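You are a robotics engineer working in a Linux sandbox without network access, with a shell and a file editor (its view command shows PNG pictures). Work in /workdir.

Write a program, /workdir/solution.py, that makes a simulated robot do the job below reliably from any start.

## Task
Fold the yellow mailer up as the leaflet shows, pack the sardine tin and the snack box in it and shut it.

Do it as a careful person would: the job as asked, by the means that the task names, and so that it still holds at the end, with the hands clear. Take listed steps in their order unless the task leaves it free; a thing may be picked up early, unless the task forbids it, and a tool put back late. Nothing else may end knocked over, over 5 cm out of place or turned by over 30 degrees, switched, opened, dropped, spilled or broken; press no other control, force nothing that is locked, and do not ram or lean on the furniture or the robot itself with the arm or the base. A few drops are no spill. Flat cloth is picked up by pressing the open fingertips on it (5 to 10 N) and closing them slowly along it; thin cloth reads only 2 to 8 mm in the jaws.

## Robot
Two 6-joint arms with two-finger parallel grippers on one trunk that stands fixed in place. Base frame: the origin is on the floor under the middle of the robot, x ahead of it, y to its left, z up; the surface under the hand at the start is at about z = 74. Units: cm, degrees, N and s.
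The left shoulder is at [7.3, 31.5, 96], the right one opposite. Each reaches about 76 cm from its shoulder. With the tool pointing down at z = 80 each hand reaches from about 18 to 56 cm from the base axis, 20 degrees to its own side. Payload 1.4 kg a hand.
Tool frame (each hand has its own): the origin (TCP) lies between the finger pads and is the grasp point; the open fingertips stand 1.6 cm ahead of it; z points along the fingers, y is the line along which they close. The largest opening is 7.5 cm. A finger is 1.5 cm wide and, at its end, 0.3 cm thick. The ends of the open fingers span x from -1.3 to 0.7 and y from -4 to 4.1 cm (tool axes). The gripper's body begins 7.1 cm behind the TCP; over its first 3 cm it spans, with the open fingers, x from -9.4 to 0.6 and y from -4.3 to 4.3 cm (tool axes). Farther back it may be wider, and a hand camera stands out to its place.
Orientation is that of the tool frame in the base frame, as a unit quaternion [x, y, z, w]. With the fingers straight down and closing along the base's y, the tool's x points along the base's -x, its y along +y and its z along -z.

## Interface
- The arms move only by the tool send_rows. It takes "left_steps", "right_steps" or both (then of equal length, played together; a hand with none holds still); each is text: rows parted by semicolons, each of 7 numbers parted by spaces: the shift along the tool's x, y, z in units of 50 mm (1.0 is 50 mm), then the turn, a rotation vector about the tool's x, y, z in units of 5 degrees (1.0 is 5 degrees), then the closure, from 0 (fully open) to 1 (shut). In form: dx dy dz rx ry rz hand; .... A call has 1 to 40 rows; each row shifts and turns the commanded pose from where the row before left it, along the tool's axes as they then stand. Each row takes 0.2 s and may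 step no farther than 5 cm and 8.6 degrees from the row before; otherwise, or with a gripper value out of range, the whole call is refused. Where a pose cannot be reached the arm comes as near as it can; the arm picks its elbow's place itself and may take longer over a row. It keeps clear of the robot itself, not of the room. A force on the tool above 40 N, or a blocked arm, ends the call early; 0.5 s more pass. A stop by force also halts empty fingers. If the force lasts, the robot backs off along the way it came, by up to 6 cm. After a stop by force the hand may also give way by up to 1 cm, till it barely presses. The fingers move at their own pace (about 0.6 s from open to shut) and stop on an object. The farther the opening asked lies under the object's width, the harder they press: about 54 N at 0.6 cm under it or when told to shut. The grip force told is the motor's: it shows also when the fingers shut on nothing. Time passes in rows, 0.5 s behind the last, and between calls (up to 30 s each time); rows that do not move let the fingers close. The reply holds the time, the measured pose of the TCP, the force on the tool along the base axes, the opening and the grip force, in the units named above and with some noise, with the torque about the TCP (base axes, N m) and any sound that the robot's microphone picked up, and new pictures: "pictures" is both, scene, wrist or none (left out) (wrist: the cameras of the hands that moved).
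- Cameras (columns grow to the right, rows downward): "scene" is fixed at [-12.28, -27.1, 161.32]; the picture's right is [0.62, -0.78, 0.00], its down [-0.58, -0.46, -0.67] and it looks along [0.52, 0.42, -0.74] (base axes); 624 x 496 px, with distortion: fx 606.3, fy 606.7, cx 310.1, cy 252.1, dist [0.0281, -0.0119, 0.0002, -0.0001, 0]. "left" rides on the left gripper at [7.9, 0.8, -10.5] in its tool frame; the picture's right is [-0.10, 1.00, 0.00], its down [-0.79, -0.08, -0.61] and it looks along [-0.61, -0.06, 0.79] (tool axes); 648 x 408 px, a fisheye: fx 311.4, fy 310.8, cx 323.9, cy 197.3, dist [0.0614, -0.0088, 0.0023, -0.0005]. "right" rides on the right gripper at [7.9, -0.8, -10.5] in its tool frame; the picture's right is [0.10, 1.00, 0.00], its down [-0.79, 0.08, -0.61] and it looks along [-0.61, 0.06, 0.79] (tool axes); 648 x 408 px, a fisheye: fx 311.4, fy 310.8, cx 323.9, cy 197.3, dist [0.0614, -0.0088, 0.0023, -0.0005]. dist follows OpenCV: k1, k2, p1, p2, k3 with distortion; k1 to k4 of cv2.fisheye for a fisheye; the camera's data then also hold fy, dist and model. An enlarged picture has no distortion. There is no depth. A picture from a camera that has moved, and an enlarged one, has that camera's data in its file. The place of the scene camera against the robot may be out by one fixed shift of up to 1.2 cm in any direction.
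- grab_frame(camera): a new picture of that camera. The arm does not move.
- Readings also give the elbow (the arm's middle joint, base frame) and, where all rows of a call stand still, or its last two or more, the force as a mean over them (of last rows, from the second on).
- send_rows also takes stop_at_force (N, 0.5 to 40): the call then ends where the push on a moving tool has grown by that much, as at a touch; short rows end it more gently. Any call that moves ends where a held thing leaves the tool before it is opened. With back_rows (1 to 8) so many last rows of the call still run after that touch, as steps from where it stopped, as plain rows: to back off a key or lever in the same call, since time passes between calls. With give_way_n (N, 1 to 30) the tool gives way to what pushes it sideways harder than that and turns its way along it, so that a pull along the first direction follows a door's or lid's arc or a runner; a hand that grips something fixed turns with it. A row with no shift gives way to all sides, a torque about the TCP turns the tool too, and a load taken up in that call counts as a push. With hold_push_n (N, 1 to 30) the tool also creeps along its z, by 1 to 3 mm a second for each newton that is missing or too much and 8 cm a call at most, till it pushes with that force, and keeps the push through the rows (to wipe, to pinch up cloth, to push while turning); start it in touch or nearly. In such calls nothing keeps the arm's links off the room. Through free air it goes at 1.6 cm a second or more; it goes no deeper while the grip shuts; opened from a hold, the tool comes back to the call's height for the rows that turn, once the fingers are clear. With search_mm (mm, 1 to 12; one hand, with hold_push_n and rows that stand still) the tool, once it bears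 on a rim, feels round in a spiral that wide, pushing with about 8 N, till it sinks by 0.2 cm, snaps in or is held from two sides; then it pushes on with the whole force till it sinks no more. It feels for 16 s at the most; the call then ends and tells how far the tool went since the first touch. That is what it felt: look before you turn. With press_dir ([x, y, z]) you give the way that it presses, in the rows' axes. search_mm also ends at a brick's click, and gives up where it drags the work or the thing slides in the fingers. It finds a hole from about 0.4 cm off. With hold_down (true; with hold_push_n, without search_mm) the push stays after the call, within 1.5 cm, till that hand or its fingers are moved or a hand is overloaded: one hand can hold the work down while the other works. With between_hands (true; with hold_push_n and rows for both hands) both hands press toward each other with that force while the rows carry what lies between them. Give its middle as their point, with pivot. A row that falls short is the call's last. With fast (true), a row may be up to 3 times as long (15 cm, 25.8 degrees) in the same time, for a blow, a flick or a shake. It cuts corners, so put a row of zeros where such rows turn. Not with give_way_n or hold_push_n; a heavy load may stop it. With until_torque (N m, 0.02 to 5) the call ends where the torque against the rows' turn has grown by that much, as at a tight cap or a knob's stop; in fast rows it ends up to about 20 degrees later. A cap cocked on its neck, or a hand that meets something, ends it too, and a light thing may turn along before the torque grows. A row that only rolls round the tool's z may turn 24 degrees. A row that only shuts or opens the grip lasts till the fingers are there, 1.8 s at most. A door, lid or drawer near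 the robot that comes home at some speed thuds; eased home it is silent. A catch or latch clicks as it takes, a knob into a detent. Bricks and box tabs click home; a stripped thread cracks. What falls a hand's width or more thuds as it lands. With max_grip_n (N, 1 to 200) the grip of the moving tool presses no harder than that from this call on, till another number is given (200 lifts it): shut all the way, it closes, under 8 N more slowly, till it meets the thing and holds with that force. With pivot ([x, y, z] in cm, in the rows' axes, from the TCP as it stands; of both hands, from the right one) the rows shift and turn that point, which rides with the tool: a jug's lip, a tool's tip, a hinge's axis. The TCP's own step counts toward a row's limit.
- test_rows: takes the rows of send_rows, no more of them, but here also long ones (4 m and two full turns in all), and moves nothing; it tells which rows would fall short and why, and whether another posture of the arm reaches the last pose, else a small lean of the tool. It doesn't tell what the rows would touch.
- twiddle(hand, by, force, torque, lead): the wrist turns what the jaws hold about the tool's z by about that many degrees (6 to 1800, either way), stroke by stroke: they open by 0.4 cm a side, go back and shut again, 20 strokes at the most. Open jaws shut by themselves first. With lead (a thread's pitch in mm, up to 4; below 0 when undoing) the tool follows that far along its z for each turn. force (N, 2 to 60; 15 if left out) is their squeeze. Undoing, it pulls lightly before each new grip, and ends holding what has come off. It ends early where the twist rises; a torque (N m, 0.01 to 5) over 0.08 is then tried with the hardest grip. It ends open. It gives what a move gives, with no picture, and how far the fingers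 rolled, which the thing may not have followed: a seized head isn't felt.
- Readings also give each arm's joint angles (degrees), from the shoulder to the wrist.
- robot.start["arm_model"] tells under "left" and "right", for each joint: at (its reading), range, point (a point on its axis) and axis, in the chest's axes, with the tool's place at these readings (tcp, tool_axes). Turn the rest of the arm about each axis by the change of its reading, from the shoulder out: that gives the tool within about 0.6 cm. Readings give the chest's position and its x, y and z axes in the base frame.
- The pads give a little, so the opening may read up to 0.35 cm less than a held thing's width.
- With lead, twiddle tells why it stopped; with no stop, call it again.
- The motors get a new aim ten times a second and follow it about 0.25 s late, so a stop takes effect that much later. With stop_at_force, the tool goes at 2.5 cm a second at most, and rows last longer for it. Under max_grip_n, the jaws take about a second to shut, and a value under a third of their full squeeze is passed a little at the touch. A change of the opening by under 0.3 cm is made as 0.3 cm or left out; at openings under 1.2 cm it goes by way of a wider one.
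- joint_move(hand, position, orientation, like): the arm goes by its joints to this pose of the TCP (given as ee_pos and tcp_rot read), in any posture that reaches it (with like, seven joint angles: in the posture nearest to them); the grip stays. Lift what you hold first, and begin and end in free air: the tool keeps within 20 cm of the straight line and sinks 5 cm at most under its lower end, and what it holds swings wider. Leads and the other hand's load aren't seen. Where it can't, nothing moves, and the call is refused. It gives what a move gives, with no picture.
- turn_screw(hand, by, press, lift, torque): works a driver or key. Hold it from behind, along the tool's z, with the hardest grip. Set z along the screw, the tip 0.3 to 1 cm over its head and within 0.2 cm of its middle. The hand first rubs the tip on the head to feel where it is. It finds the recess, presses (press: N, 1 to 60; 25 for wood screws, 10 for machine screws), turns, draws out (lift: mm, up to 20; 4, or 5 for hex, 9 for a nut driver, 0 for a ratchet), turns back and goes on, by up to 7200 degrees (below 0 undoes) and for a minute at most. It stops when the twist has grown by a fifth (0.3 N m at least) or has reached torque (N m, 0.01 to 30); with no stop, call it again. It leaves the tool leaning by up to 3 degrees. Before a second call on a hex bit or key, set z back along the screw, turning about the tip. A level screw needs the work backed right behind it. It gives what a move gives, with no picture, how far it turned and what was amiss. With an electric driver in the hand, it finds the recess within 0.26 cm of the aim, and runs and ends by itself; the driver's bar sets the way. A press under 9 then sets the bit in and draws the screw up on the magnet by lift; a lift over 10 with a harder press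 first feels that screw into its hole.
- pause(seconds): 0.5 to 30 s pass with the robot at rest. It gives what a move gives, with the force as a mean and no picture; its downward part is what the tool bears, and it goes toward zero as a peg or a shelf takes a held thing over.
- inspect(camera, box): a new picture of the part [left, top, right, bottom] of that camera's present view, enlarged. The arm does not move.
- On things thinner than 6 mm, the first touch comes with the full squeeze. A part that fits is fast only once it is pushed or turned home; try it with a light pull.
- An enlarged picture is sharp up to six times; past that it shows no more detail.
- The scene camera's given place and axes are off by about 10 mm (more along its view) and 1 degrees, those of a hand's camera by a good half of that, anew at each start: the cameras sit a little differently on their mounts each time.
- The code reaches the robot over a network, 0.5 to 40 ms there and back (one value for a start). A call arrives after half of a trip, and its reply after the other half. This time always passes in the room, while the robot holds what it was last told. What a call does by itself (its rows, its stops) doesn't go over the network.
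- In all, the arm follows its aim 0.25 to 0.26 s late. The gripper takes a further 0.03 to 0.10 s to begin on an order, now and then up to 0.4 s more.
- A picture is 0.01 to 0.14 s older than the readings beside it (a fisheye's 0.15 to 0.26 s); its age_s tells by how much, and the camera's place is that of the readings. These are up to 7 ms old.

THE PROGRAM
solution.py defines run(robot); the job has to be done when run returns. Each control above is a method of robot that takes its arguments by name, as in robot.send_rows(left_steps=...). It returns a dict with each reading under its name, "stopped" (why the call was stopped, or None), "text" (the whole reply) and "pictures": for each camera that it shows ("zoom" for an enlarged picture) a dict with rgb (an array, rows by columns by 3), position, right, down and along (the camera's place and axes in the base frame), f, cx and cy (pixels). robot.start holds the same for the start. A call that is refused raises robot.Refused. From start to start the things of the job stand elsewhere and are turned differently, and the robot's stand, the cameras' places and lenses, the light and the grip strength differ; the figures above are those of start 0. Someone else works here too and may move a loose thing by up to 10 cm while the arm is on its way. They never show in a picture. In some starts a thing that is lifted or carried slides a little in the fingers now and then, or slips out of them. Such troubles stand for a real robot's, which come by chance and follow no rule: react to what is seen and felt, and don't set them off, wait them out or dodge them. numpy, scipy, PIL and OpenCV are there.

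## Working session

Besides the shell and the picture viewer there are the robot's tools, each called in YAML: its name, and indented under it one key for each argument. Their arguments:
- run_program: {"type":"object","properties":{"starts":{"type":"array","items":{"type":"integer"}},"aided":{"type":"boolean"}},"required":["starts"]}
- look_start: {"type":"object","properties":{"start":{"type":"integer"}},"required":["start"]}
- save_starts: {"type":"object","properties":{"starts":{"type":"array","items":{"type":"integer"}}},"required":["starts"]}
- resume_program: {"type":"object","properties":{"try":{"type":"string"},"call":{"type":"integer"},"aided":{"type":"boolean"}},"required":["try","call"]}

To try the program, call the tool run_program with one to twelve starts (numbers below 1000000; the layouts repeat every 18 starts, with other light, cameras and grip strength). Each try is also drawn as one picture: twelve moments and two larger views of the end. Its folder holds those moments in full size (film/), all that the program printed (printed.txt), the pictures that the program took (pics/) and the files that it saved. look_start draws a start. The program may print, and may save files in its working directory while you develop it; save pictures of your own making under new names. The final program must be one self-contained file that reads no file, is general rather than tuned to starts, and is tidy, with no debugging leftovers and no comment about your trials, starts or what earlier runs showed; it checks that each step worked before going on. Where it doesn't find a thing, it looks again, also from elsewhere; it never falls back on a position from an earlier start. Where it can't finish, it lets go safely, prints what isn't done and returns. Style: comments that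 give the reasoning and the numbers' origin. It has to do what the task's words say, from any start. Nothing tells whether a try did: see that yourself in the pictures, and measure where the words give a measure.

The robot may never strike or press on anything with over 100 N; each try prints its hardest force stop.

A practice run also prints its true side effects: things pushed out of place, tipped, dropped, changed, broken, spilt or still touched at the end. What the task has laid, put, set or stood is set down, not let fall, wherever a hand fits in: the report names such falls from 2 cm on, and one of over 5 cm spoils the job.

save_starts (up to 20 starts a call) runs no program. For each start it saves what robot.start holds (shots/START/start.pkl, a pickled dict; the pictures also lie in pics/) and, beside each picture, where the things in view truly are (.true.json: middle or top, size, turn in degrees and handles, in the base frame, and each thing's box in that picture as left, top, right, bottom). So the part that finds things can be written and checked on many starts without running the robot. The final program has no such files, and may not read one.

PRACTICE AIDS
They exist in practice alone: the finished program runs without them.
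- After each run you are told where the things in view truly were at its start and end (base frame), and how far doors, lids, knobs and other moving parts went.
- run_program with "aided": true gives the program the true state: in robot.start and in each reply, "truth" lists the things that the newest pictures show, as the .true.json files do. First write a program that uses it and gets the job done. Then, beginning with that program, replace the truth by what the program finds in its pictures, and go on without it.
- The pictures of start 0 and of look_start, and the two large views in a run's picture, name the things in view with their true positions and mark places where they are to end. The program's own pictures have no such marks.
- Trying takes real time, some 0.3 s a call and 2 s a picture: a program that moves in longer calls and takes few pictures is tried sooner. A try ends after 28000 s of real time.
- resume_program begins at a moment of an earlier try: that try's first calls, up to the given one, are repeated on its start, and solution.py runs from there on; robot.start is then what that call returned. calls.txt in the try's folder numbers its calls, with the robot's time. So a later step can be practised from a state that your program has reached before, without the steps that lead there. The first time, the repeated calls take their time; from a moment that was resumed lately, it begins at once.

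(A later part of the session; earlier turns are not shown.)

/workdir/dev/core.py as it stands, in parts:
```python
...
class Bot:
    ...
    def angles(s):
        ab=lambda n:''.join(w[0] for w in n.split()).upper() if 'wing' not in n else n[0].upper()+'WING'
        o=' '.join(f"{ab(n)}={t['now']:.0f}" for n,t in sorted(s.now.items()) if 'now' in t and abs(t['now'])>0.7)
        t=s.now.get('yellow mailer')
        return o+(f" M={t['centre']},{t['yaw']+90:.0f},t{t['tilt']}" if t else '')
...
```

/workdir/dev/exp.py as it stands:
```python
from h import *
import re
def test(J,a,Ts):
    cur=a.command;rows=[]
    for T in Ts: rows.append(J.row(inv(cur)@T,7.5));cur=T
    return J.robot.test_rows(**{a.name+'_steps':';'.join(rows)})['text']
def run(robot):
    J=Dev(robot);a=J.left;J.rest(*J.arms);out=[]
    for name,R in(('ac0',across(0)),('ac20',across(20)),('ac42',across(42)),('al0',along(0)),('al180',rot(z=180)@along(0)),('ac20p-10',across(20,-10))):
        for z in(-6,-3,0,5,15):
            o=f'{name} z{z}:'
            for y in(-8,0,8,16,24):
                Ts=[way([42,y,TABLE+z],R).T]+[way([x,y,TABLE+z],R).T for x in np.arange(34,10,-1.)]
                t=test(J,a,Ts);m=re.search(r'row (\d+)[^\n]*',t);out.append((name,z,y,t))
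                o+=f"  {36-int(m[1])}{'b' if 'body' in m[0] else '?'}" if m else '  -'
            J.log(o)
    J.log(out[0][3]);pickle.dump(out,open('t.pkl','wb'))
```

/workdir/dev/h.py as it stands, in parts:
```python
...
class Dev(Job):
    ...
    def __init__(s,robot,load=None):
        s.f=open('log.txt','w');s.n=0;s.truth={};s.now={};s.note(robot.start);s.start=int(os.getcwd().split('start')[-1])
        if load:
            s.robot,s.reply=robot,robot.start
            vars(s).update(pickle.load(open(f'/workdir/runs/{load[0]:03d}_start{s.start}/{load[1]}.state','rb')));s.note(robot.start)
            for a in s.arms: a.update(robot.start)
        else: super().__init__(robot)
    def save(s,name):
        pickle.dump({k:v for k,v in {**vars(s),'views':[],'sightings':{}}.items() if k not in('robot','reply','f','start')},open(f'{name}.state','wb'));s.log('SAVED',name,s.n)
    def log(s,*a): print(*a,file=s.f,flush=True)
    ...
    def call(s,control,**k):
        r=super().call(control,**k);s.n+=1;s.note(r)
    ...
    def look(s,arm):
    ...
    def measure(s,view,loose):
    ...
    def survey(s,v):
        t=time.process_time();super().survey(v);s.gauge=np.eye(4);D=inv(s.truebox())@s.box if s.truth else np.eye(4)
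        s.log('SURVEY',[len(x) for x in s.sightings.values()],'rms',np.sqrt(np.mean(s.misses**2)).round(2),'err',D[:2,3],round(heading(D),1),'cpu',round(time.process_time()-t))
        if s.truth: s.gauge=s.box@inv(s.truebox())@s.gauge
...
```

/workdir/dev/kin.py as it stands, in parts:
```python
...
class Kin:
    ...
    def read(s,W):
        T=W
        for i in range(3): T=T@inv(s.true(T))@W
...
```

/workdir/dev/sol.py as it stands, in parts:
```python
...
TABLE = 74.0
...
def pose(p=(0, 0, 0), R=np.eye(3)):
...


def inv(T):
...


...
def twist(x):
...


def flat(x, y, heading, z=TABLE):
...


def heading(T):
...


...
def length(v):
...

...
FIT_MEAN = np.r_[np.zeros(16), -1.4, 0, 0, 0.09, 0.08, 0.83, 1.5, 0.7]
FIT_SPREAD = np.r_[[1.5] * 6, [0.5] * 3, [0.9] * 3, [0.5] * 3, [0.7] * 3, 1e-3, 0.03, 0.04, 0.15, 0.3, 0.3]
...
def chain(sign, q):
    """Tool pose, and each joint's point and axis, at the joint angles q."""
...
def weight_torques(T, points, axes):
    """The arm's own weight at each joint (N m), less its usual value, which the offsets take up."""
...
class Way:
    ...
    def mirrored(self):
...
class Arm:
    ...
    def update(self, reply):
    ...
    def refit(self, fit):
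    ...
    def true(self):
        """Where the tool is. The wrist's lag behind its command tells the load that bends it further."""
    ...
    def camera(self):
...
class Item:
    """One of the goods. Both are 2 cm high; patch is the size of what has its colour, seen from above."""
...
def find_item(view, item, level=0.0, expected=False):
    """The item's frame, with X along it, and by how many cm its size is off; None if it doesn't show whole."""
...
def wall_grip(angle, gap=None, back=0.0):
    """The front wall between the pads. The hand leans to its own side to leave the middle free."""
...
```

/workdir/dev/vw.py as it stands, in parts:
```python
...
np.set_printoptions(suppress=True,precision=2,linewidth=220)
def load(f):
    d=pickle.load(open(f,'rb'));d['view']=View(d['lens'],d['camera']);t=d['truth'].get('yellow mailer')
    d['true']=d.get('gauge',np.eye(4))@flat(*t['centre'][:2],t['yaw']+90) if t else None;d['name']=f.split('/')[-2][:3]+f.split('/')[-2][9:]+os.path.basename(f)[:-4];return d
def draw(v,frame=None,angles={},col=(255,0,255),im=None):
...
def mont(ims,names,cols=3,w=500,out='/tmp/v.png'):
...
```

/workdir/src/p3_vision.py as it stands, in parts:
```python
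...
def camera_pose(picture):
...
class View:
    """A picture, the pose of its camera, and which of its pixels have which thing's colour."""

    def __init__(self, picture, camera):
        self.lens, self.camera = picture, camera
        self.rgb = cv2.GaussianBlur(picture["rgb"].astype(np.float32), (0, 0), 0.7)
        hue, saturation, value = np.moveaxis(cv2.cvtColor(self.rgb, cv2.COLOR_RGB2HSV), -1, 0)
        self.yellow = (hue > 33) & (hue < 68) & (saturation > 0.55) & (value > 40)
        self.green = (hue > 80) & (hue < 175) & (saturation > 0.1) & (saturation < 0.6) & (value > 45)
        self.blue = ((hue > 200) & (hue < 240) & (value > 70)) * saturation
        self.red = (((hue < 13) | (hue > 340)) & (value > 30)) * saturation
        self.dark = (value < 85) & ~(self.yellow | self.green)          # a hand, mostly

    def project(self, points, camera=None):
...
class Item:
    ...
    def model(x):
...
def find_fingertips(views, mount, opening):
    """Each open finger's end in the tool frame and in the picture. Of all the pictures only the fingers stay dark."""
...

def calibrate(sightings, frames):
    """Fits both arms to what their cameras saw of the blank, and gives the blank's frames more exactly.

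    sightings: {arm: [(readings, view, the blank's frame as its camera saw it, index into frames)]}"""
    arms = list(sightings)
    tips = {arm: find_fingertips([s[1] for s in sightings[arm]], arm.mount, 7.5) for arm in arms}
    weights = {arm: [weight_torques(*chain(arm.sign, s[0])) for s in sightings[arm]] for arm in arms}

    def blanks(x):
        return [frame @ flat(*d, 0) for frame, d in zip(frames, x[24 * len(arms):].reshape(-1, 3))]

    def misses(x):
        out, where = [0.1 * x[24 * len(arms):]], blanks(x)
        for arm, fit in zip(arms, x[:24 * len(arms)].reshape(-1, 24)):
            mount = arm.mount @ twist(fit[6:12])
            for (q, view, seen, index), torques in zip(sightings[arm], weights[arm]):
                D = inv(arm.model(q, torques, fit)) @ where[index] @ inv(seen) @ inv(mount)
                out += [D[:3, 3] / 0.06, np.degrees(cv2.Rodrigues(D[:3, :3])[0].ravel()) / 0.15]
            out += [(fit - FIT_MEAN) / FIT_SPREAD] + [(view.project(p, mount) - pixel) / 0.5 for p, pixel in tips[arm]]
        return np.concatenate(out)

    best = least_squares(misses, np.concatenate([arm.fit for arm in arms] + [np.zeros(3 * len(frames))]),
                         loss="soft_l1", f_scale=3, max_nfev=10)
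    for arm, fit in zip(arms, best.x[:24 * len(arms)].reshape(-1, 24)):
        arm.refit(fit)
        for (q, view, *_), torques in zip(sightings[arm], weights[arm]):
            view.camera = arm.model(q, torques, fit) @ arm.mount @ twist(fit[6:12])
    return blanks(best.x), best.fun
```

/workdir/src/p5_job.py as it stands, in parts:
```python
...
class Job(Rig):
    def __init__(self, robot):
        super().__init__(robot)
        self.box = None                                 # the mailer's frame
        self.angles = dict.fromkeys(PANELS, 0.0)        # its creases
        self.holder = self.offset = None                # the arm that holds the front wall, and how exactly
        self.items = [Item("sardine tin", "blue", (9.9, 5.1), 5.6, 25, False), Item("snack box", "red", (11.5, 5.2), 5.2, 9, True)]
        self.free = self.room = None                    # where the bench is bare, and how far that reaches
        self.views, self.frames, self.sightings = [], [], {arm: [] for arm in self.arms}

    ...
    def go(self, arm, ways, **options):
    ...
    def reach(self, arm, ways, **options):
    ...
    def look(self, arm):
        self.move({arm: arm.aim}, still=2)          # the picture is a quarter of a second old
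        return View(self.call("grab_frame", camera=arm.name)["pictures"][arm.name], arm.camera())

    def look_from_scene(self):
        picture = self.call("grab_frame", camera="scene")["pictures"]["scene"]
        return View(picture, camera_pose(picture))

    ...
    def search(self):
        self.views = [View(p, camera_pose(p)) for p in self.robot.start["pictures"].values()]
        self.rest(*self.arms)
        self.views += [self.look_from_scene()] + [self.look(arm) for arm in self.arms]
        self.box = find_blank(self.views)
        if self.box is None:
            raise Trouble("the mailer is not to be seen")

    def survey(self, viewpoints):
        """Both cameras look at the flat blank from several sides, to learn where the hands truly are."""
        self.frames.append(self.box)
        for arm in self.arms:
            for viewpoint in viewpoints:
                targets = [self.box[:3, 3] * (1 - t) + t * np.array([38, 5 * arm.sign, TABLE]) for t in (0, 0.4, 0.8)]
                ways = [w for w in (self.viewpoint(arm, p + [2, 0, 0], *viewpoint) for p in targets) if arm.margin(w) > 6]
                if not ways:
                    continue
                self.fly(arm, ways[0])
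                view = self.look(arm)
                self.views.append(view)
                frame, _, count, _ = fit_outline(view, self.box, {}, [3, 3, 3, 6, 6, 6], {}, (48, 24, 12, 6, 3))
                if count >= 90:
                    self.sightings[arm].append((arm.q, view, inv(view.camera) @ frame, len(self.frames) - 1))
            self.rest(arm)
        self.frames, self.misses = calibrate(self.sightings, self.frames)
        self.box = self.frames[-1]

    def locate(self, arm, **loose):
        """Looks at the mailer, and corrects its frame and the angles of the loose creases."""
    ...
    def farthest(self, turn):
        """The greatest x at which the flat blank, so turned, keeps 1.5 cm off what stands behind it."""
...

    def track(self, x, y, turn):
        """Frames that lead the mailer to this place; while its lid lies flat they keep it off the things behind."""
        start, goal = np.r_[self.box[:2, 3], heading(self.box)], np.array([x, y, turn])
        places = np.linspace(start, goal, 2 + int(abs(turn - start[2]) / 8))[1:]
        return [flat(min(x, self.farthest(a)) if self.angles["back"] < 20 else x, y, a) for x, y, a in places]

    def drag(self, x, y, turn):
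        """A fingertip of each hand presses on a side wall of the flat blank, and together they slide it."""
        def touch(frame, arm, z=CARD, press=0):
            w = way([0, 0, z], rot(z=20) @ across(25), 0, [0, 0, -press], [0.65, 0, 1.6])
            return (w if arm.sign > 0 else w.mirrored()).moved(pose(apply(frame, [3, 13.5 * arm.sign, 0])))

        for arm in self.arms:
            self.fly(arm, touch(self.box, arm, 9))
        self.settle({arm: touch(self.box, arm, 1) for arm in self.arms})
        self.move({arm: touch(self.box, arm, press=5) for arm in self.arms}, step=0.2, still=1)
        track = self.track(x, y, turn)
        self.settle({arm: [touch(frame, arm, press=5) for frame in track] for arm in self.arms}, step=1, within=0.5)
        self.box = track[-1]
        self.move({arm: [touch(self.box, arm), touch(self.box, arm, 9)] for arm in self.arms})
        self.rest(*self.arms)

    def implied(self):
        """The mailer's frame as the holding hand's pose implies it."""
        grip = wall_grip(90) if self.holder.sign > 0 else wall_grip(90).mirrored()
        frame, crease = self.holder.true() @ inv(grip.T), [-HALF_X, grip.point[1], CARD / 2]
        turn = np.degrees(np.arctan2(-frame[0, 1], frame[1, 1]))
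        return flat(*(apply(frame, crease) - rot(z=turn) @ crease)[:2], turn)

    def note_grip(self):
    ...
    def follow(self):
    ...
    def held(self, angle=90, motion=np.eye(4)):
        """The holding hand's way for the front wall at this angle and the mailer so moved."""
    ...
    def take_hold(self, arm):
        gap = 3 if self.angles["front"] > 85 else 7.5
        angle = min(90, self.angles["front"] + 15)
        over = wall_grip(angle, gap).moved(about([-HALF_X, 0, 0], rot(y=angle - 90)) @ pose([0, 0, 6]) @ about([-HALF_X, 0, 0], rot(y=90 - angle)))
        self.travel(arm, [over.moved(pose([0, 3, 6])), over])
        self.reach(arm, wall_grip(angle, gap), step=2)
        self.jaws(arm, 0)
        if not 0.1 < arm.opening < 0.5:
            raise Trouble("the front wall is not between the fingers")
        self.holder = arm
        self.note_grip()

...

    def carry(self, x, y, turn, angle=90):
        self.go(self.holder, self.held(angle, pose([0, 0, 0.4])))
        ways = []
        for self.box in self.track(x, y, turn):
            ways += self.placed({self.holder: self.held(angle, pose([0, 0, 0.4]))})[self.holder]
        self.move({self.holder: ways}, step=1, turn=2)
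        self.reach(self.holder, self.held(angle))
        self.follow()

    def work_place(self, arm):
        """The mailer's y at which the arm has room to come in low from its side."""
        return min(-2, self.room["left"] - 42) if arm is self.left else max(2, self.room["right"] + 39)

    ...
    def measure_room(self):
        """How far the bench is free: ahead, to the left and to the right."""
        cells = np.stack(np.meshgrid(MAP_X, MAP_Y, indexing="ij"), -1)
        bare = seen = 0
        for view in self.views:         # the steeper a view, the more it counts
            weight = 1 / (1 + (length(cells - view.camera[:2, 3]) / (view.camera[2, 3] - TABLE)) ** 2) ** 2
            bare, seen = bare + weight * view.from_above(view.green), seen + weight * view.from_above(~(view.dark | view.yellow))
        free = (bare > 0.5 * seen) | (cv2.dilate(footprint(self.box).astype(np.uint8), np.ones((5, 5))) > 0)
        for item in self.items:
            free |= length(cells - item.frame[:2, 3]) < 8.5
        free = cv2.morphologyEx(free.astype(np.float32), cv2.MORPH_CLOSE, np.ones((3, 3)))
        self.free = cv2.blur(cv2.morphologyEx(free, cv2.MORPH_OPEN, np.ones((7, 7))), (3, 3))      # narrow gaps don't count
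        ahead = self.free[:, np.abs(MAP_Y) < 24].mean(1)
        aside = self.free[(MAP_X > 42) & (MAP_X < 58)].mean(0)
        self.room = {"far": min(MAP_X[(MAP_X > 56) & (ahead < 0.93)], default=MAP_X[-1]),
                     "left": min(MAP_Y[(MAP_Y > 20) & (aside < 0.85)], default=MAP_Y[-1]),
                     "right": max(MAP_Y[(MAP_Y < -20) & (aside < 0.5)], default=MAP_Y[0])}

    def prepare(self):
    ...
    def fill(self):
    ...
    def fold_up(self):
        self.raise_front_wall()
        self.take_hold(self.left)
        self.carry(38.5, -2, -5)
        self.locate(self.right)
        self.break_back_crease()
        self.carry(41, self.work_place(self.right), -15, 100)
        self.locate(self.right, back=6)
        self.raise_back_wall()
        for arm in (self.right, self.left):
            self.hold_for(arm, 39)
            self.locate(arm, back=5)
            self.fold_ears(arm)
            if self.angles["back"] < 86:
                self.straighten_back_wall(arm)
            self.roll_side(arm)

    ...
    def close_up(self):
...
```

View /tmp/v.png

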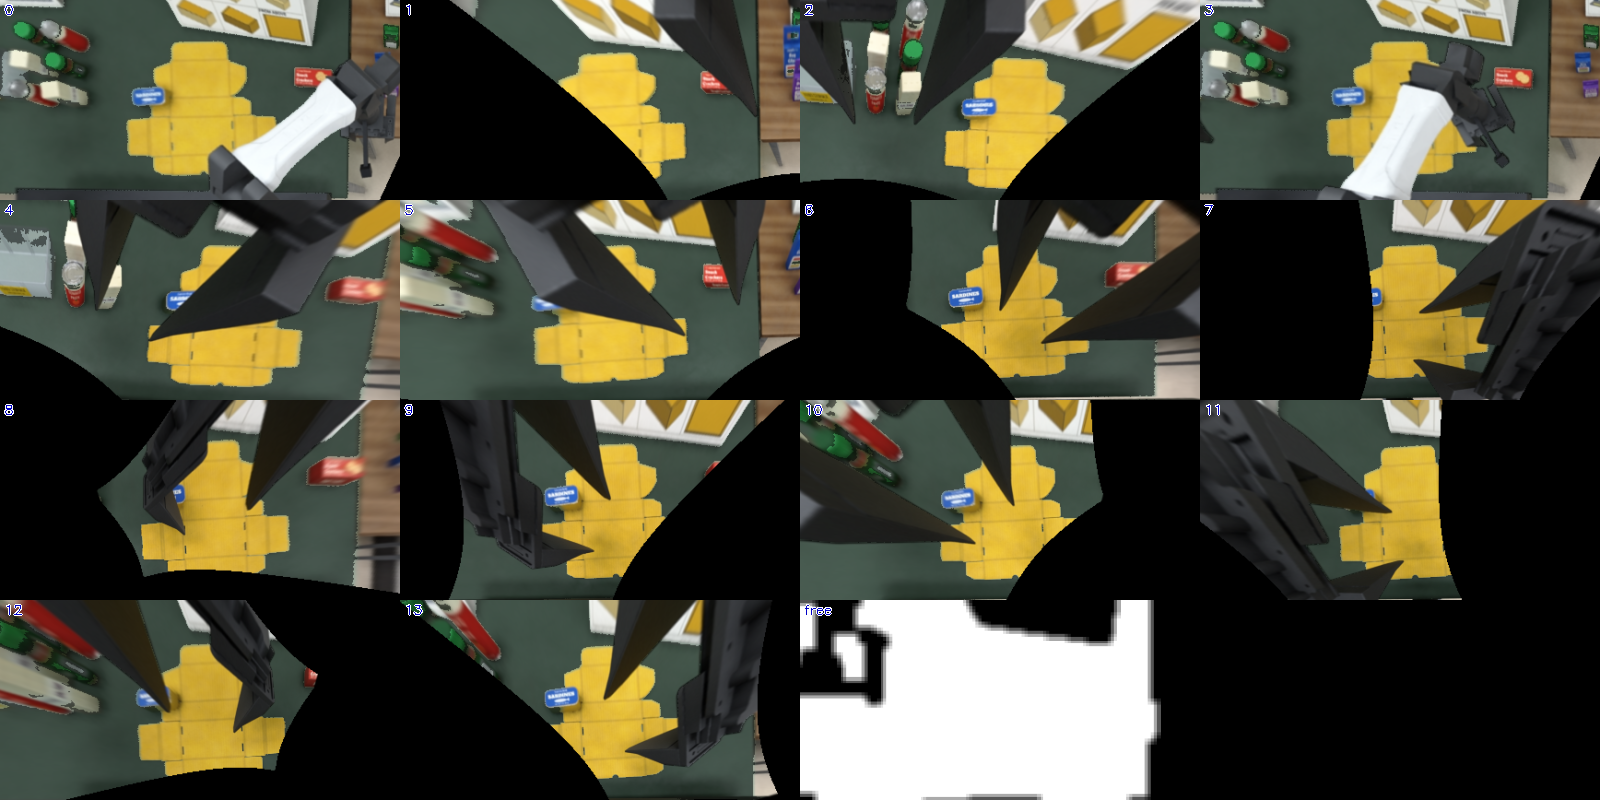

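```bash
cd /workdir && python3 - <<'E'
def rep(a,b,new):
    global s
    i=s.index(a);j=s.index(b,i);s=s[:i]+new+s[j:]
p='src/p3_vision.py';s=open(p).read()
s=s.replace('''    def __init__(self, picture, camera):
        self.lens, self.camera = picture, camera
''','''    def __init__(self, picture, arm=None):
        self.lens, self.arm = picture, arm
        self.camera, self.q = (arm.camera(), arm.q) if arm else (camera_pose(picture), None)
        self.blank = None       # the flat blank's frame as this camera saw it, and at which of its places
''')
s=s[:s.index('def calibrate')]+'''def calibrate(arms, views, places):
    """Fits both arms to what their cameras saw of the blank, and gives the blank's places more exactly."""
    views = {arm: [view for view in views if view.arm is arm] for arm in arms}
    tips = {arm: find_fingertips(views[arm], arm.mount, 7.5) for arm in arms}
    weights = {view: weight_torques(*chain(arm.sign, view.q)) for arm in arms for view in views[arm]}

    def blanks(x):
        return [frame @ flat(*d, 0) for frame, d in zip(places, x[48:].reshape(-1, 3))]

    def misses(x):
        out, where = [0.1 * x[48:]], blanks(x)
        for arm, fit in zip(arms, x[:48].reshape(2, 24)):
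            mount = arm.mount @ twist(fit[6:12])
            for view in views[arm]:
                if view.blank:
                    D = inv(arm.model(view.q, weights[view], fit)) @ where[view.blank[1]] @ inv(mount @ view.blank[0])
                    out += [D[:3, 3] / 0.06, np.degrees(cv2.Rodrigues(D[:3, :3])[0].ravel()) / 0.15]
            out += [(fit - FIT_MEAN) / FIT_SPREAD] + [(views[arm][0].project(p, mount) - pixel) / 0.5 for p, pixel in tips[arm]]
        return np.concatenate(out)

    best = least_squares(misses, np.concatenate([arm.fit for arm in arms] + [np.zeros(3 * len(places))]),
                         loss="soft_l1", f_scale=3, max_nfev=15)
    for arm, fit in zip(arms, best.x[:48].reshape(2, 24)):
        arm.refit(fit)
        for view in views[arm]:
            view.camera = arm.model(view.q, weights[view], fit) @ arm.mount @ twist(fit[6:12])
    return blanks(best.x), best.fun
'''
open(p,'w').write(s)
p='src/p5_job.py';s=open(p).read()
s=s.replace('self.views, self.frames, self.sightings = [], [], {arm: [] for arm in self.arms}','self.views, self.places = [], []                # pictures of the flat blank, and where it lay for them')
s=s.replace('["pictures"][arm.name], arm.camera())','["pictures"][arm.name], arm)')
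s=s.replace('''        picture = self.call("grab_frame", camera="scene")["pictures"]["scene"]
        return View(picture, camera_pose(picture))''','''        return View(self.call("grab_frame", camera="scene")["pictures"]["scene"])''')
s=s.replace('''        self.views = [View(p, camera_pose(p)) for p in self.robot.start["pictures"].values()]
''','''        pictures = self.robot.start["pictures"]
        self.views = [View(pictures["scene"])] + [View(pictures[arm.name], arm) for arm in self.arms]
''')
s=s.replace("self.frames.append(self.box)","self.places.append(self.box)")
s=s.replace("self.sightings[arm].append((arm.q, view, inv(view.camera) @ frame, len(self.frames) - 1))","view.blank = inv(view.camera) @ frame, len(self.places) - 1")
s=s.replace('''        self.frames, self.misses = calibrate(self.sightings, self.frames)
        self.box = self.frames[-1]''','''        self.places, self.misses = calibrate(self.arms, self.views, self.places)
        self.box = self.places[-1]''')
s=s.replace("/ (view.camera[2, 3] - TABLE)) ** 2) ** 2","/ (view.camera[2, 3] - TABLE)) ** 2)").replace("bare > 0.5 * seen","bare > 0.65 * seen")
rep('    def track(self','    def drag','')
s=s.replace('''        track = self.track(x, y, turn)
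''','''        places = np.linspace([*self.box[:2, 3], heading(self.box)], [x, y, turn], 2 + int(abs(turn - heading(self.box)) / 8))
        track = [flat(min(x, self.farthest(turn)), y, turn) for x, y, turn in places[1:]]
''')
rep('    def carry(self','    def work_place','''    def carry(self, x, y, turn, angle=90):
        lifted = self.held(angle, pose([0, 0, 0.4]))
        self.go(self.holder, lifted)
        self.box = flat(x, y, turn)
        self.go(self.holder, lifted, step=1, turn=2)
        self.reach(self.holder, self.held(angle))
        self.follow()

''')
s=s.replace('''        self.take_hold(self.left)
        self.carry(38.5, -2, -5)
        self.locate(self.right)
''','''        self.drag(38.5, -2, -5)
        self.locate(self.right, front=3)
        self.take_hold(self.left)
        self.reach(self.left, self.held())
        self.locate(self.right)
''')
s=s.replace('''        self.holder = arm
        self.note_grip()''','''        self.holder, self.angles["front"] = arm, angle
        self.note_grip()''')
s=s.replace('''        grip = wall_grip(90) if self.holder.sign > 0 else wall_grip(90).mirrored()
''','''        grip = wall_grip(self.angles["front"]) if self.holder.sign > 0 else wall_grip(self.angles["front"]).mirrored()
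''')
s=s.replace('''        view = self.look(arm)
        self.views.append(view)
        self.measure(view, {})
''','''        self.measure(self.look(arm), {})
''')
open(p,'w').write(s)
s=open('dev/h.py').read()
s=s.replace("[len(x) for x in s.sightings.values()]","[sum(v.arm is a and bool(v.blank) for v in s.views) for a in s.arms]").replace(",'sightings':{}","")
open('dev/h.py','w').write(s)
s=open('dev/vw.py').read()
s=s.replace("d['view']=View(d['lens'],d['camera'])","d['view']=mkview(d['lens'],d['camera'])").replace("def load(f)","def mkview(l,c):\n    v=View(l);v.camera=c;return v\ndef load(f)")
open('dev/vw.py','w').write(s)
open('dev/exp.py','w').write('''from h import *
def run(robot):
    J=Dev(robot);J.prepare();J.save('a');J.fold_up();J.save('b');J.fill();J.save('c');J.close_up()
''')
E
dev/py dev/dry.py 63 45 -40
```

```text
('raise_front_wall:1007', 'l', -2) {'front': 1.3}
('take_hold:958', 'l', -2) {'body': 16.4}
('take_hold:959', 'l', -2) {'body': 16.0}
('<genexpr>:1091', 'r', 2) {'body': 16.2}
('<genexpr>:1091', 'l', -2) {'body': 16.2}
('shut:1134', 'l', -3) {'tuck': 1.4}
('shut:1146', 'l', -3) {'right wing': 1.3, 'tuck': 0.4}
265.8 s
```

run_program:
  starts: [15,1]
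  aided: true

```text
start 15: the program ran to its end; ended at 869 s after 578 calls; force stops 0; side effects: none; picture: runs/066_start15/film.png
truly, at the start (base frame, cm): yellow mailer middle [41.2, 0.2, 74.1], turned -81.0 degrees; sardine tin middle [54.1, 31.5, 75.0], turned -29.0 degrees; yellow mailer inside top [41.6, 0.2, 74.3], turned -81.0 degrees; snack box middle [59.5, -28.3, 75.0], turned 142.0 degrees; saltine stack middle [50.2, 48.2, 78.3], turned -83.0 degrees; tomato paste can middle [50.2, 57.0, 78.3], turned -83.0 degrees; saltine stack middle [59.0, 57.0, 78.3], turned -97.0 degrees; salsa jar middle [59.0, 48.2, 78.0], turned -97.0 degrees; drying sachet pack middle [54.2, -51.0, 79.2], turned -83.0 degrees; storage caddy middle [56.2, 74.5, 77.0], turned -90.0 degrees; yellow mailer left inner wall middle [38.1, 20.4, 74.1], turned to 0.0 degrees (shut 90.0, open 0.0); tomato paste can middle [67.8, 48.2, 78.3], turned -97.0 degrees; salsa jar middle [67.8, 57.0, 78.0], turned -83.0 degrees; yellow mailer right inner wall middle [44.4, -20.0, 74.1], turned to 0.0 degrees (shut 90.0, open 0.0); yellow mailer left wall top middle [38.6, 17.0, 74.1], turned to 0.0 degrees (shut 90.0, open 0.0); yellow mailer right front ear middle [34.1, -13.8, 74.1], turned to -0.0 degrees (shut 90.0, open 0.0)
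truly, at the end (base frame, cm): yellow mailer middle [41.6, -2.7, 74.1], turned -96.0 degrees; sardine tin middle [41.5, -2.6, 75.3], turned -95.0 degrees; yellow mailer inside top [42.0, -2.7, 74.3], turned -96.0 degrees; snack box middle [41.3, -2.7, 77.3], turned 85.0 degrees; yellow mailer right wall top middle [40.6, -12.7, 80.5], turned to 90.1 degrees (shut 90.0, open 0.0); yellow mailer left wall top middle [42.6, 7.3, 80.5], turned to 89.3 degrees (shut 90.0, open 0.0); yellow mailer right outer wall middle [40.6, -13.0, 77.3], turned to 89.6 degrees (shut 90.0, open 0.0); yellow mailer right inner wall middle [40.7, -12.3, 77.3], turned to 89.3 degrees (shut 90.0, open 0.0); yellow mailer right lid wing middle [40.7, -11.8, 77.9], turned to 91.2 degrees (shut 90.0, open 0.0); yellow mailer left outer wall middle [42.6, 7.6, 77.3], turned to 89.6 degrees (shut 90.0, open 0.0); yellow mailer left inner wall middle [42.5, 6.9, 77.4], turned to 90.1 degrees (shut 90.0, open 0.0); yellow mailer left lid wing middle [42.5, 6.3, 77.9], turned to 92.5 degrees (shut 90.0, open 0.0); saltine stack middle [50.2, 48.2, 78.3], turned -83.0 degrees; yellow mailer lid middle [41.6, -2.7, 80.2], turned to 91.1 degrees (shut 90.0, open 0.0); drying sachet pack middle [54.2, -51.0, 79.2], turned -83.0 degrees; yellow mailer tuck flap middle [35.7, -2.1, 77.2], turned to 88.5 degrees (shut 90.0, open 0.0)
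truly, parts that move: yellow mailer left inner wall turns from 90 (shut) to 0 (open) degrees: 0 at the start, 0 to 107.7 on the way, 90.1 at the end; yellow mailer right inner wall turns from 90 (shut) to 0 (open) degrees: 0 at the start, 0 to 111.5 on the way, 89.3 at the end; yellow mailer left wall top turns from 90 (shut) to 0 (open) degrees: 0 at the start, 0 to 99.5 on the way, 89.3 at the end; yellow mailer right front ear turns from 90 (shut) to 0 (open) degrees: -0 at the start, -0 to 159.7 on the way, 89.5 at the end; yellow mailer left outer wall turns from 90 (shut) to 0 (open) degrees: 0 at the start, 0 to 90.4 on the way, 89.6 at the end; yellow mailer left front ear turns from 90 (shut) to 0 (open) degrees: -0 at the start, -0 to 159.7 on the way, 89.5 at the end; yellow mailer left back ear turns from 90 (shut) to 0 (open) degrees: 0 at the start, -1.2 to 158.6 on the way, 89.6 at the end; yellow mailer left lid wing turns from 90 (shut) to 0 (open) degrees: 0 at the start, 0 to 158.5 on the way, 92.5 at the end

start 1: the program ran to its end; ended at 46 s after 36 calls; force stops 0; side effects: none; picture: runs/066_start1/film.png
truly, at the start (base frame, cm): yellow mailer middle [32.8, -5.6, 74.1], turned -96.0 degrees; sardine tin middle [54.8, 18.3, 75.0], turned -156.0 degrees; yellow mailer inside top [33.2, -5.7, 74.3], turned -96.0 degrees; snack box middle [62.7, -32.1, 75.0], turned -28.0 degrees; saltine stack middle [45.2, 43.2, 78.3], turned -83.0 degrees; tomato paste can middle [45.2, 52.0, 78.3], turned -83.0 degrees; salsa jar middle [54.0, 43.2, 78.0], turned -97.0 degrees; saltine stack middle [54.0, 52.0, 78.3], turned -97.0 degrees; drying sachet pack middle [49.2, -56.0, 79.2], turned -83.0 degrees; yellow mailer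 right inner wall middle [30.5, -25.9, 74.1], turned to 0.0 degrees (shut 90.0, open 0.0); yellow mailer right wall top middle [30.9, -22.5, 74.1], turned to 0.0 degrees (shut 90.0, open 0.0); yellow mailer left inner wall middle [35.1, 14.7, 74.1], turned to 0.0 degrees (shut 90.0, open 0.0); tomato paste can middle [62.8, 43.2, 78.3], turned -97.0 degrees; bag clip pack middle [57.2, -53.5, 79.2], turned -86.0 degrees; yellow mailer left wall top middle [34.7, 11.3, 74.1], turned to 0.0 degrees (shut 90.0, open 0.0); yellow mailer right outer wall middle [31.3, -19.0, 74.1], turned to 0.0 degrees (shut 90.0, open 0.0)
truly, at the end (base frame, cm): yellow mailer middle [32.8, -5.6, 74.1], turned -96.0 degrees; sardine tin middle [54.8, 18.3, 75.0], turned -156.0 degrees; yellow mailer inside top [33.2, -5.7, 74.3], turned -96.0 degrees; snack box middle [62.7, -32.1, 75.0], turned -28.0 degrees; yellow mailer right inner wall middle [30.5, -25.9, 74.1], turned to 0.0 degrees (shut 90.0, open 0.0); yellow mailer right wall top middle [30.9, -22.5, 74.1], turned to 0.0 degrees (shut 90.0, open 0.0); yellow mailer right outer wall middle [31.3, -19.0, 74.1], turned to 0.0 degrees (shut 90.0, open 0.0); yellow mailer right back ear middle [40.5, -19.3, 74.1], turned to 0.0 degrees (shut 90.0, open 0.0); yellow mailer left front ear middle [25.1, 8.1, 74.1], turned to -0.0 degrees (shut 90.0, open 0.0); yellow mailer right front ear middle [22.3, -17.3, 74.1], turned to -0.0 degrees (shut 90.0, open 0.0); yellow mailer left inner wall middle [35.1, 14.7, 74.1], turned to 0.0 degrees (shut 90.0, open 0.0); drying sachet pack middle [49.2, -56.0, 79.2], turned -83.0 degrees; yellow mailer left wall top middle [34.7, 11.3, 74.1], turned to 0.0 degrees (shut 90.0, open 0.0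); yellow mailer left outer wall middle [34.3, 7.8, 74.1], turned to 0.0 degrees (shut 90.0, open 0.0); yellow mailer right lid wing middle [49.9, -19.2, 74.1], turned to 0.0 degrees (shut 90.0, open 0.0); bag clip pack middle [57.2, -53.5, 79.2], turned -86.0 degrees
truly, parts that move: yellow mailer right inner wall turns from 90 (shut) to 0 (open) degrees: 0 at the start, 0 to 0 on the way, 0 at the end; yellow mailer right wall top turns from 90 (shut) to 0 (open) degrees: 0 at the start, 0 to 0 on the way, 0 at the end; yellow mailer left inner wall turns from 90 (shut) to 0 (open) degrees: 0 at the start, 0 to 0 on the way, 0 at the end; yellow mailer left wall top turns from 90 (shut) to 0 (open) degrees: 0 at the start, 0 to 0 on the way, 0 at the end; yellow mailer right outer wall turns from 90 (shut) to 0 (open) degrees: 0 at the start, 0 to 0 on the way, 0 at the end; yellow mailer left front ear turns from 90 (shut) to 0 (open) degrees: -0 at the start, -0 to -0 on the way, -0 at the end; yellow mailer left outer wall turns from 90 (shut) to 0 (open) degrees: 0 at the start, 0 to 0 on the way, 0 at the end; yellow mailer right back ear turns from 90 (shut) to 0 (open) degrees: 0 at the start, 0 to 0 on the way, 0 at the end
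```

```bash
cd /workdir && git init -q 2>/dev/null; printf 'runs\nshots\npics\nstart0\n*.pkl\n__pycache__\n' > .gitignore; git add -A >/dev/null 2>&1; git -c user.name=a -c user.email=a@b commit -qm "first whole run" ; dev/lg 66 15 | grep -vE '^#'; dev/lg 66 1 | tail -12
```

```text
SURVEY [4, 4] rms 0.51 err [-1.08 -0.15] -0.3 cpu 2
ROOM {'far': 74, 'left': 54, 'right': -38}
  MEASURE err(-0.16,0.12,-0.1) prior(-0.1,0.1,0) 173
  MEASURE err(-0.15,0.16,0.1) prior(-2.0,-0.4,11) 172
  MEASURE err(-0.06,0.28,-0.2) prior(-0.6,0.6,2) 163
SURVEY [10, 10] rms 0.78 err [-0.84  0.44] -0.4 cpu 3
SAVED a 174
  MEASURE err(-0.02,0.09,-0.0) prior(-0.0,0.0,0) front 0>1.0/0.0 181
  MEASURE err(-0.03,0.09,0.3) prior(-0.0,0.1,-0) front 13>2.8/0.5 183
  MEASURE err(0.03,0.14,0.3) prior(0.1,0.2,0) front 14>10.1/8.9 183
  MEASURE err(-0.02,0.26,0.1) prior(-0.6,0.2,0) front 30>22.8/23.0 186
  MEASURE err(0.06,0.09,0.2) prior(0.3,0.2,0) front 61>60.5/67.3 192
  CHEAT front
  MEASURE err(-2.27,1.28,-14.6) prior(-2.8,1.7,-15) front 67>68.0/66.8 10
  CHEAT box
  MEASURE err(0.05,0.01,-0.3) prior(-0.7,0.6,0) 139
  MEASURE err(-0.18,0.13,-0.1) prior(0.0,0.1,0) back 28>26.0/26.4 101
  MEASURE err(-0.10,0.27,-0.4) prior(-0.3,-0.0,-0) back 82>79.5/79.1 100
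  MEASURE err(-0.20,0.08,-0.3) prior(0.4,-0.4,-1) 147
  MEASURE err(-0.13,-0.02,-0.3) prior(0.2,0.1,0) back 88>87.4/88.2 93
SAVED b 405
  MEASURE err(-0.14,-0.04,0.2) prior(-0.2,-0.0,-0) lid 0>0.9/0.3 138
SAVED c 460
  MEASURE err(-0.07,0.01,-1.1) prior(-0.1,-0.0,-1) 124
  MEASURE err(-0.21,0.20,0.4) prior(0.3,0.3,1) lid 1>-0.9/-1.0 97
  MEASURE err(-0.18,0.16,0.2) prior(-0.2,0.2,-0) 105
  MEASURE err(-0.04,0.01,-0.3) prior(0.2,-0.1,-0) lid -1>1.0/0.0 109
  MEASURE err(-0.04,-0.02,-0.2) prior(0.1,0.1,0) lid 1>2.5/-0.1 153
  File "/workdir/dev/exp.py", line 3, in run
    J=Dev(robot);J.prepare();J.save('a');J.fold_up();J.save('b');J.fill();J.save('c');J.close_up()
  File "/workdir/dev/sol.py", line 1311, in prepare
    self.hunt(item, self.views[::-1])
  File "/workdir/dev/sol.py", line 1165, in hunt
    self.fly(arm, self.viewpoint(arm, spot, -22, 0, 0, 26))
  File "/workdir/dev/sol.py", line 281, in fly
    self.move({arm: path[1:]}, step=4, turn=8)
  File "/workdir/dev/h.py", line 39, in move
  File "/workdir/dev/sol.py", line 268, in move
    raise Trouble(reply["stopped"] or "an arm could not go on")
sol.Trouble: an arm could not go onbash: git: command not found
```

View /workdir/runs/066_start15/film.png

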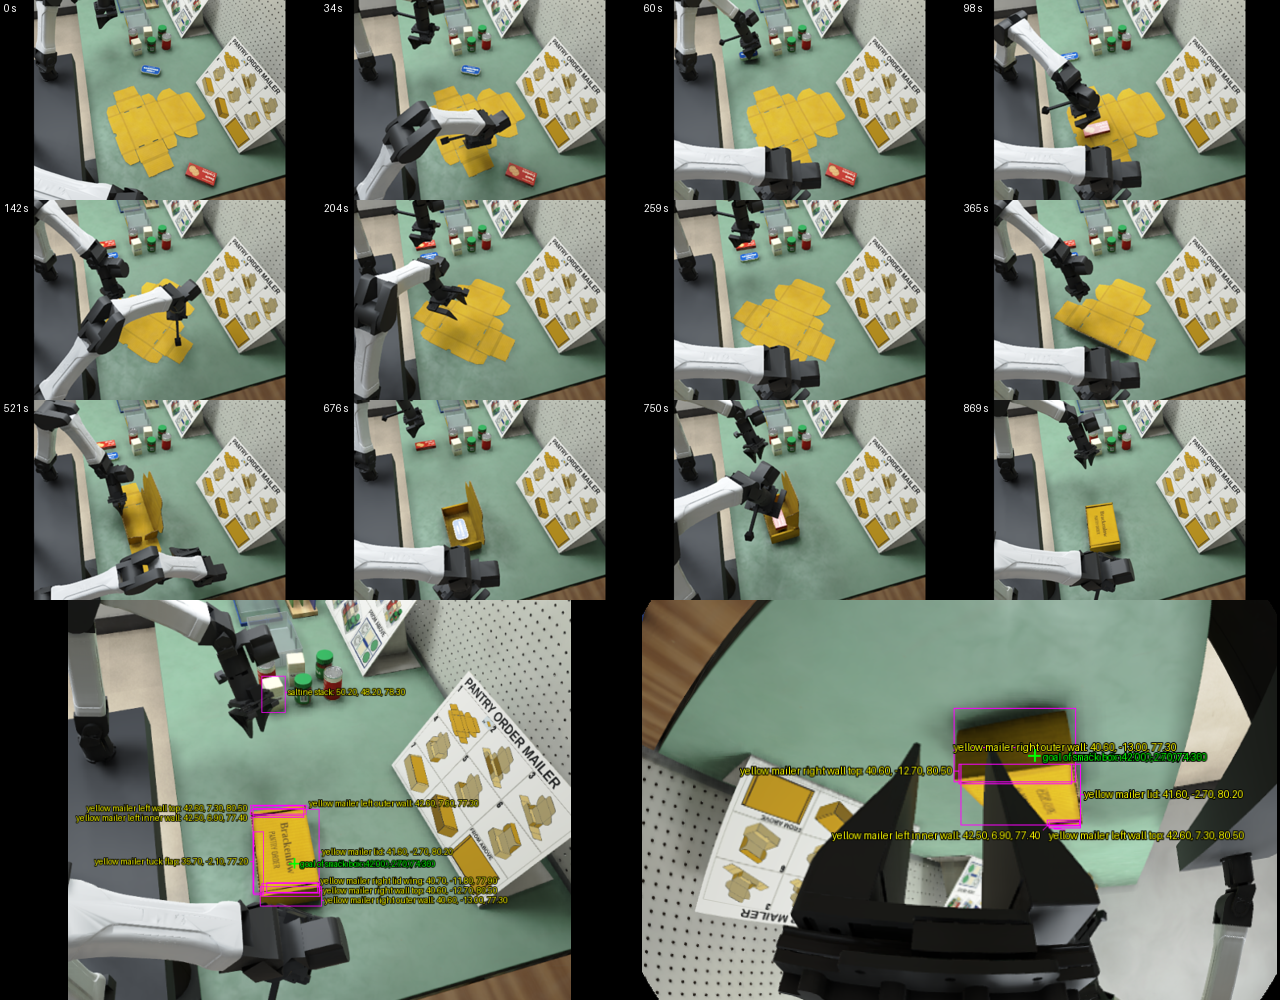

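```bash
cd /workdir && rm -f .gitignore; mkdir -p bak; cp dev/sol.py bak/sol066.py; W=170 dev/lg 66 15 176 262 | grep -vE 'locate|MEASURE' | awk 'NR<24 || /drag/' | sed 's/raise_front_wall/rfw/'; W=400 dev/lg 66 1 | grep '^#' | tail -3
```

```text
#179 rfw:997 t234 L(-5.5,3.0,8.9)F(2,11,-1) o7.5 |  dM(0.0,-0.1,0)
#180 rfw:998 t236 L(-5.5,3.2,1.0) o7.5 |  dM(0.0,-0.1,0)
#181 rfw:998 t236 L(-5.4,3.1,0.8) o7.5 |  dM(0.0,-0.1,0)
#182 rfw:998 t237 L(-5.4,3.0,0.9) o7.5 |  dM(0.0,-0.1,0)
#183 rfw:999 t239 L(-5.2,3.6,0.2)e(0.2,0.6,-0.1)F(1,2,27) o7.5 |  dM(0.0,-0.1,0)
#185 jaws t245 L(-5.0,3.6,0.2)e(0.4,0.6,-0.1)F(1,1,27) o6.79 |  dM(0.0,-0.1,0)
#186 rfw:1003 t249 L(-4.4,3.4,-0.7)e(1.0,0.4,-1.0)F(1,2,17) o2.26 |  dM(-0.1,-0.2,0)
#188 rfw:1006 t255 L(-5.3,3.0,1.3)e(0.1,0.0,0.5)F(1,6,-0) o7.5 |  dM(0.0,-0.1,0)
#189 rfw:1007 t256 L(-5.4,3.2,8.9) o7.5 |  dM(0.0,-0.1,0)
#195 rfw:997 t268 L(-5.4,3.0,8.9)F(2,10,-0) o7.5 |  dM(0.0,-0.1,-0)
#196 rfw:998 t269 L(-5.3,3.0,1.0) o7.5 |  dM(0.0,-0.1,-0)
#197 rfw:999 t271 L(-5.1,3.7,0.1)e(0.3,0.7,-0.2)F(1,5,27) o7.5 |  dM(0.0,-0.1,-0)
#199 jaws t277 L(-5.1,3.7,0.2)e(0.3,0.7,-0.1)F(0,2,26) o6.85 |  dM(-0.2,-0.1,-0)
#200 rfw:1003 t280 L(-5.3,3.5,-0.2)e(0.1,0.5,-0.5)F(1,-3,19) o4.31 | FW9 dM(-0.0,-0.2,-0)
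#202 rfw:1006 t287 L(-5.4,3.4,1.0)e(-0.0,0.4,0.2)F(1,7,0) o7.5 | FW9 dM(-0.1,-0.2,-0)
#203 rfw:1007 t288 L(-5.4,3.1,8.8) o7.5 | FW9 dM(-0.1,-0.2,-0)
#209 rfw:997 t299 L(-5.6,2.9,8.8)F(-2,-7,0) o7.5 | FW9 dM(-0.0,-0.1,-0)
#210 rfw:998 t300 L(-5.5,3.1,0.9) o7.5 | FW9 dM(-0.0,-0.1,-0)
#211 rfw:998 t301 L(-5.4,3.1,0.9) o7.5 | FW9 dM(-0.0,-0.1,-0)
#212 rfw:998 t302 L(-5.4,3.0,0.9) o7.5 | FW9 dM(-0.0,-0.1,-0)
#213 rfw:999 t304 L(-5.2,3.5,0.1)e(0.2,0.5,-0.2)F(-1,2,26) o7.5 | FW9 dM(-0.0,-0.1,-0)
#215 jaws t310 L(-4.9,3.4,0.2)e(0.5,0.4,-0.1)F(1,3,26) o6.67 | FW9 dM(-0.1,-0.1,-0)
#216 rfw:1003 t314 L(-6.0,3.1,0.4)e(-0.7,0.1,0.1)F(-4,6,16) o5.89 | FW57 dM(0.3,-0.2,-0)
#239 drag:926 t365 L(2.9,13.6,8.9)F(2,-5,-1) o0.0 | FW67 dM(-0.1,-0.1,-0)
#240 drag:926 t368 R(3.2,-13.7,8.9)F(-9,4,-1) o0.0 |  dM(-0.1,-0.1,-0)
#241 drag:927 t369 L(2.8,13.5,0.8) o0.0 R(3.0,-13.6,0.9)F(6,-4,-0) o0.0 |  dM(-0.1,-0.1,-0)
#242 drag:927 t370 L(2.9,13.8,0.8)e(-0.1,0.3,-0.2) o0.0 R(2.8,-13.4,0.7)e(-0.2,0.1,-0.3) o0.0 |  dM(-0.1,-0.1,-0)
#243 drag:927 t370 L(3.0,13.6,0.9) o0.0 R(2.9,-13.3,0.7) o0.0 |  dM(-0.1,-0.1,-0)
#244 drag:928 t372 L(3.2,13.9,0.4)e(0.2,0.4,0.1)F(0,0,8) o0.0 R(2.7,-13.3,0.2)F(-3,1,6) o0.0 |  dM(-0.1,-0.1,-0)
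#245 drag:931 t376 L(8.8,10.1,0.4)e(-1.8,2.4,0.1)F(-4,5,6) o0.0 R(-10.0,-9.4,0.4)e(1.0,-0.8,0.1) o0.0 | FW67 dM(-1.4,-0.2,-29)
#246 drag:931 t377 L(9.7,9.0,0.4)e(-0.9,1.3,0.1)F(-2,0,6) o0.0 R(-10.6,-9.1,0.4)e(0.3,-0.5,0.1)F(1,-1,5) o0.0 | FW67 dM(-1.2,-0.6,-33)
#247 drag:931 t378 L(11.2,7.2,0.4)e(0.6,-0.5,0.1)F(-2,1,7) o0.0 R(-10.9,-8.8,0.4) o0.0 | FW67 dM(-0.9,-1.1,-37)
#248 drag:933 t379 L(5.5,13.4,9.5)e(2.5,-0.1,0.5) o0.0 R(1.8,-13.8,8.7)e(-1.2,-0.3,-0.3) o0.0 | FW67 dM(3.1,-1.0,15)
#36 hunt:1165 t46 L(-18.4,30.8,21.3) o7.5 |  dM(0.0,0.0,0) left hand out of reach, approached as far as the arm can: row 5 (row 5: the arm would meet the robot's body; short by 0.7 cm and 1.0 degrees)
```

```bash
cd /workdir && cat > /tmp/b.py <<'E'
from vw import *
import json
I=[Item("sardine tin", "blue", (9.9, 5.1), 5.6, 25, False), Item("snack box", "red", (11.5, 5.2), 5.2, 9, True)]
ims=[];ns=[]
for k in range(18):
    S=pickle.load(open(f'/workdir/shots/{k}/start.pkl','rb'));T={}
    for c in S['pictures']:
        T.update({t['name']:t for t in json.load(open(f'/workdir/shots/{k}/pics/000_{c}.true.json'))['things']})
    o=f'{k}'
    for it in I:
        o+=f" | {it.name[:3]} {T[it.name]['centre'][:2] if it.name in T else None}"
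        for c,p in S['pictures'].items():
            r=find_item(View(p),it)
            if r: o+=f" {c[0]}{length(r[0][:2,3]-T[it.name]['centre'][:2]):.0f}"
    print(o)
for f in sorted(glob.glob('/workdir/runs/066_start1/v*.pkl'))[:2]:
    d=load(f);ims.append(draw(d['view']));ns.append(d['name'])
for f in sorted(glob.glob('/workdir/runs/066_start1/pics/*scene.png')): ims.append(cv2.imread(f));ns.append('')
mont(ims,ns,4,420)
E
dev/py /tmp/b.py
```

```text
0 | sar [46.6, 32.8] s2 | sna [46.0, -20.1] s2
1 | sar [54.8, 18.3] s1 | sna [62.7, -32.1]
2 | sar [53.8, 22.5] s1 | sna [46.4, -26.1] s1
3 | sar [58.8, 21.6] | sna [46.9, -27.2] s4
4 | sar [45.8, 15.1] s5 l3 | sna [53.3, -36.1] s4
5 | sar [49.4, 14.5] s1 r4 | sna [70.7, -37.0] s1
6 | sar [39.8, 31.7] s3 l1 | sna [52.8, -30.7] l2
7 | sar [57.1, 37.5] s3 l3 | sna [43.3, -29.8]
8 | sar [52.4, 30.3] s2 | sna [56.5, -20.6]
9 | sar [41.4, 32.3] s2 l1 | sna [48.3, -22.7] l3
10 | sar [46.8, 24.5] s4 l2 | sna [55.6, -14.3] s2
11 | sar [49.7, 37.9] s2 | sna [25.4, -26.3]
12 | sar [43.9, 23.3] s3 l4 | sna [55.3, -25.0]
13 | sar [59.8, 37.2] s2 | sna [44.6, -26.7] r1
14 | sar [32.7, 20.1] l1 | sna [64.4, -41.6] s4 r2
15 | sar [54.1, 31.5] s2 | sna [59.5, -28.3] s1
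16 | sar [52.9, 29.9] s1 l0 | sna [56.2, -22.5] s1 r2
17 | sar [36.1, 34.5] s1 l1 | sna [49.1, -30.4] r4
```

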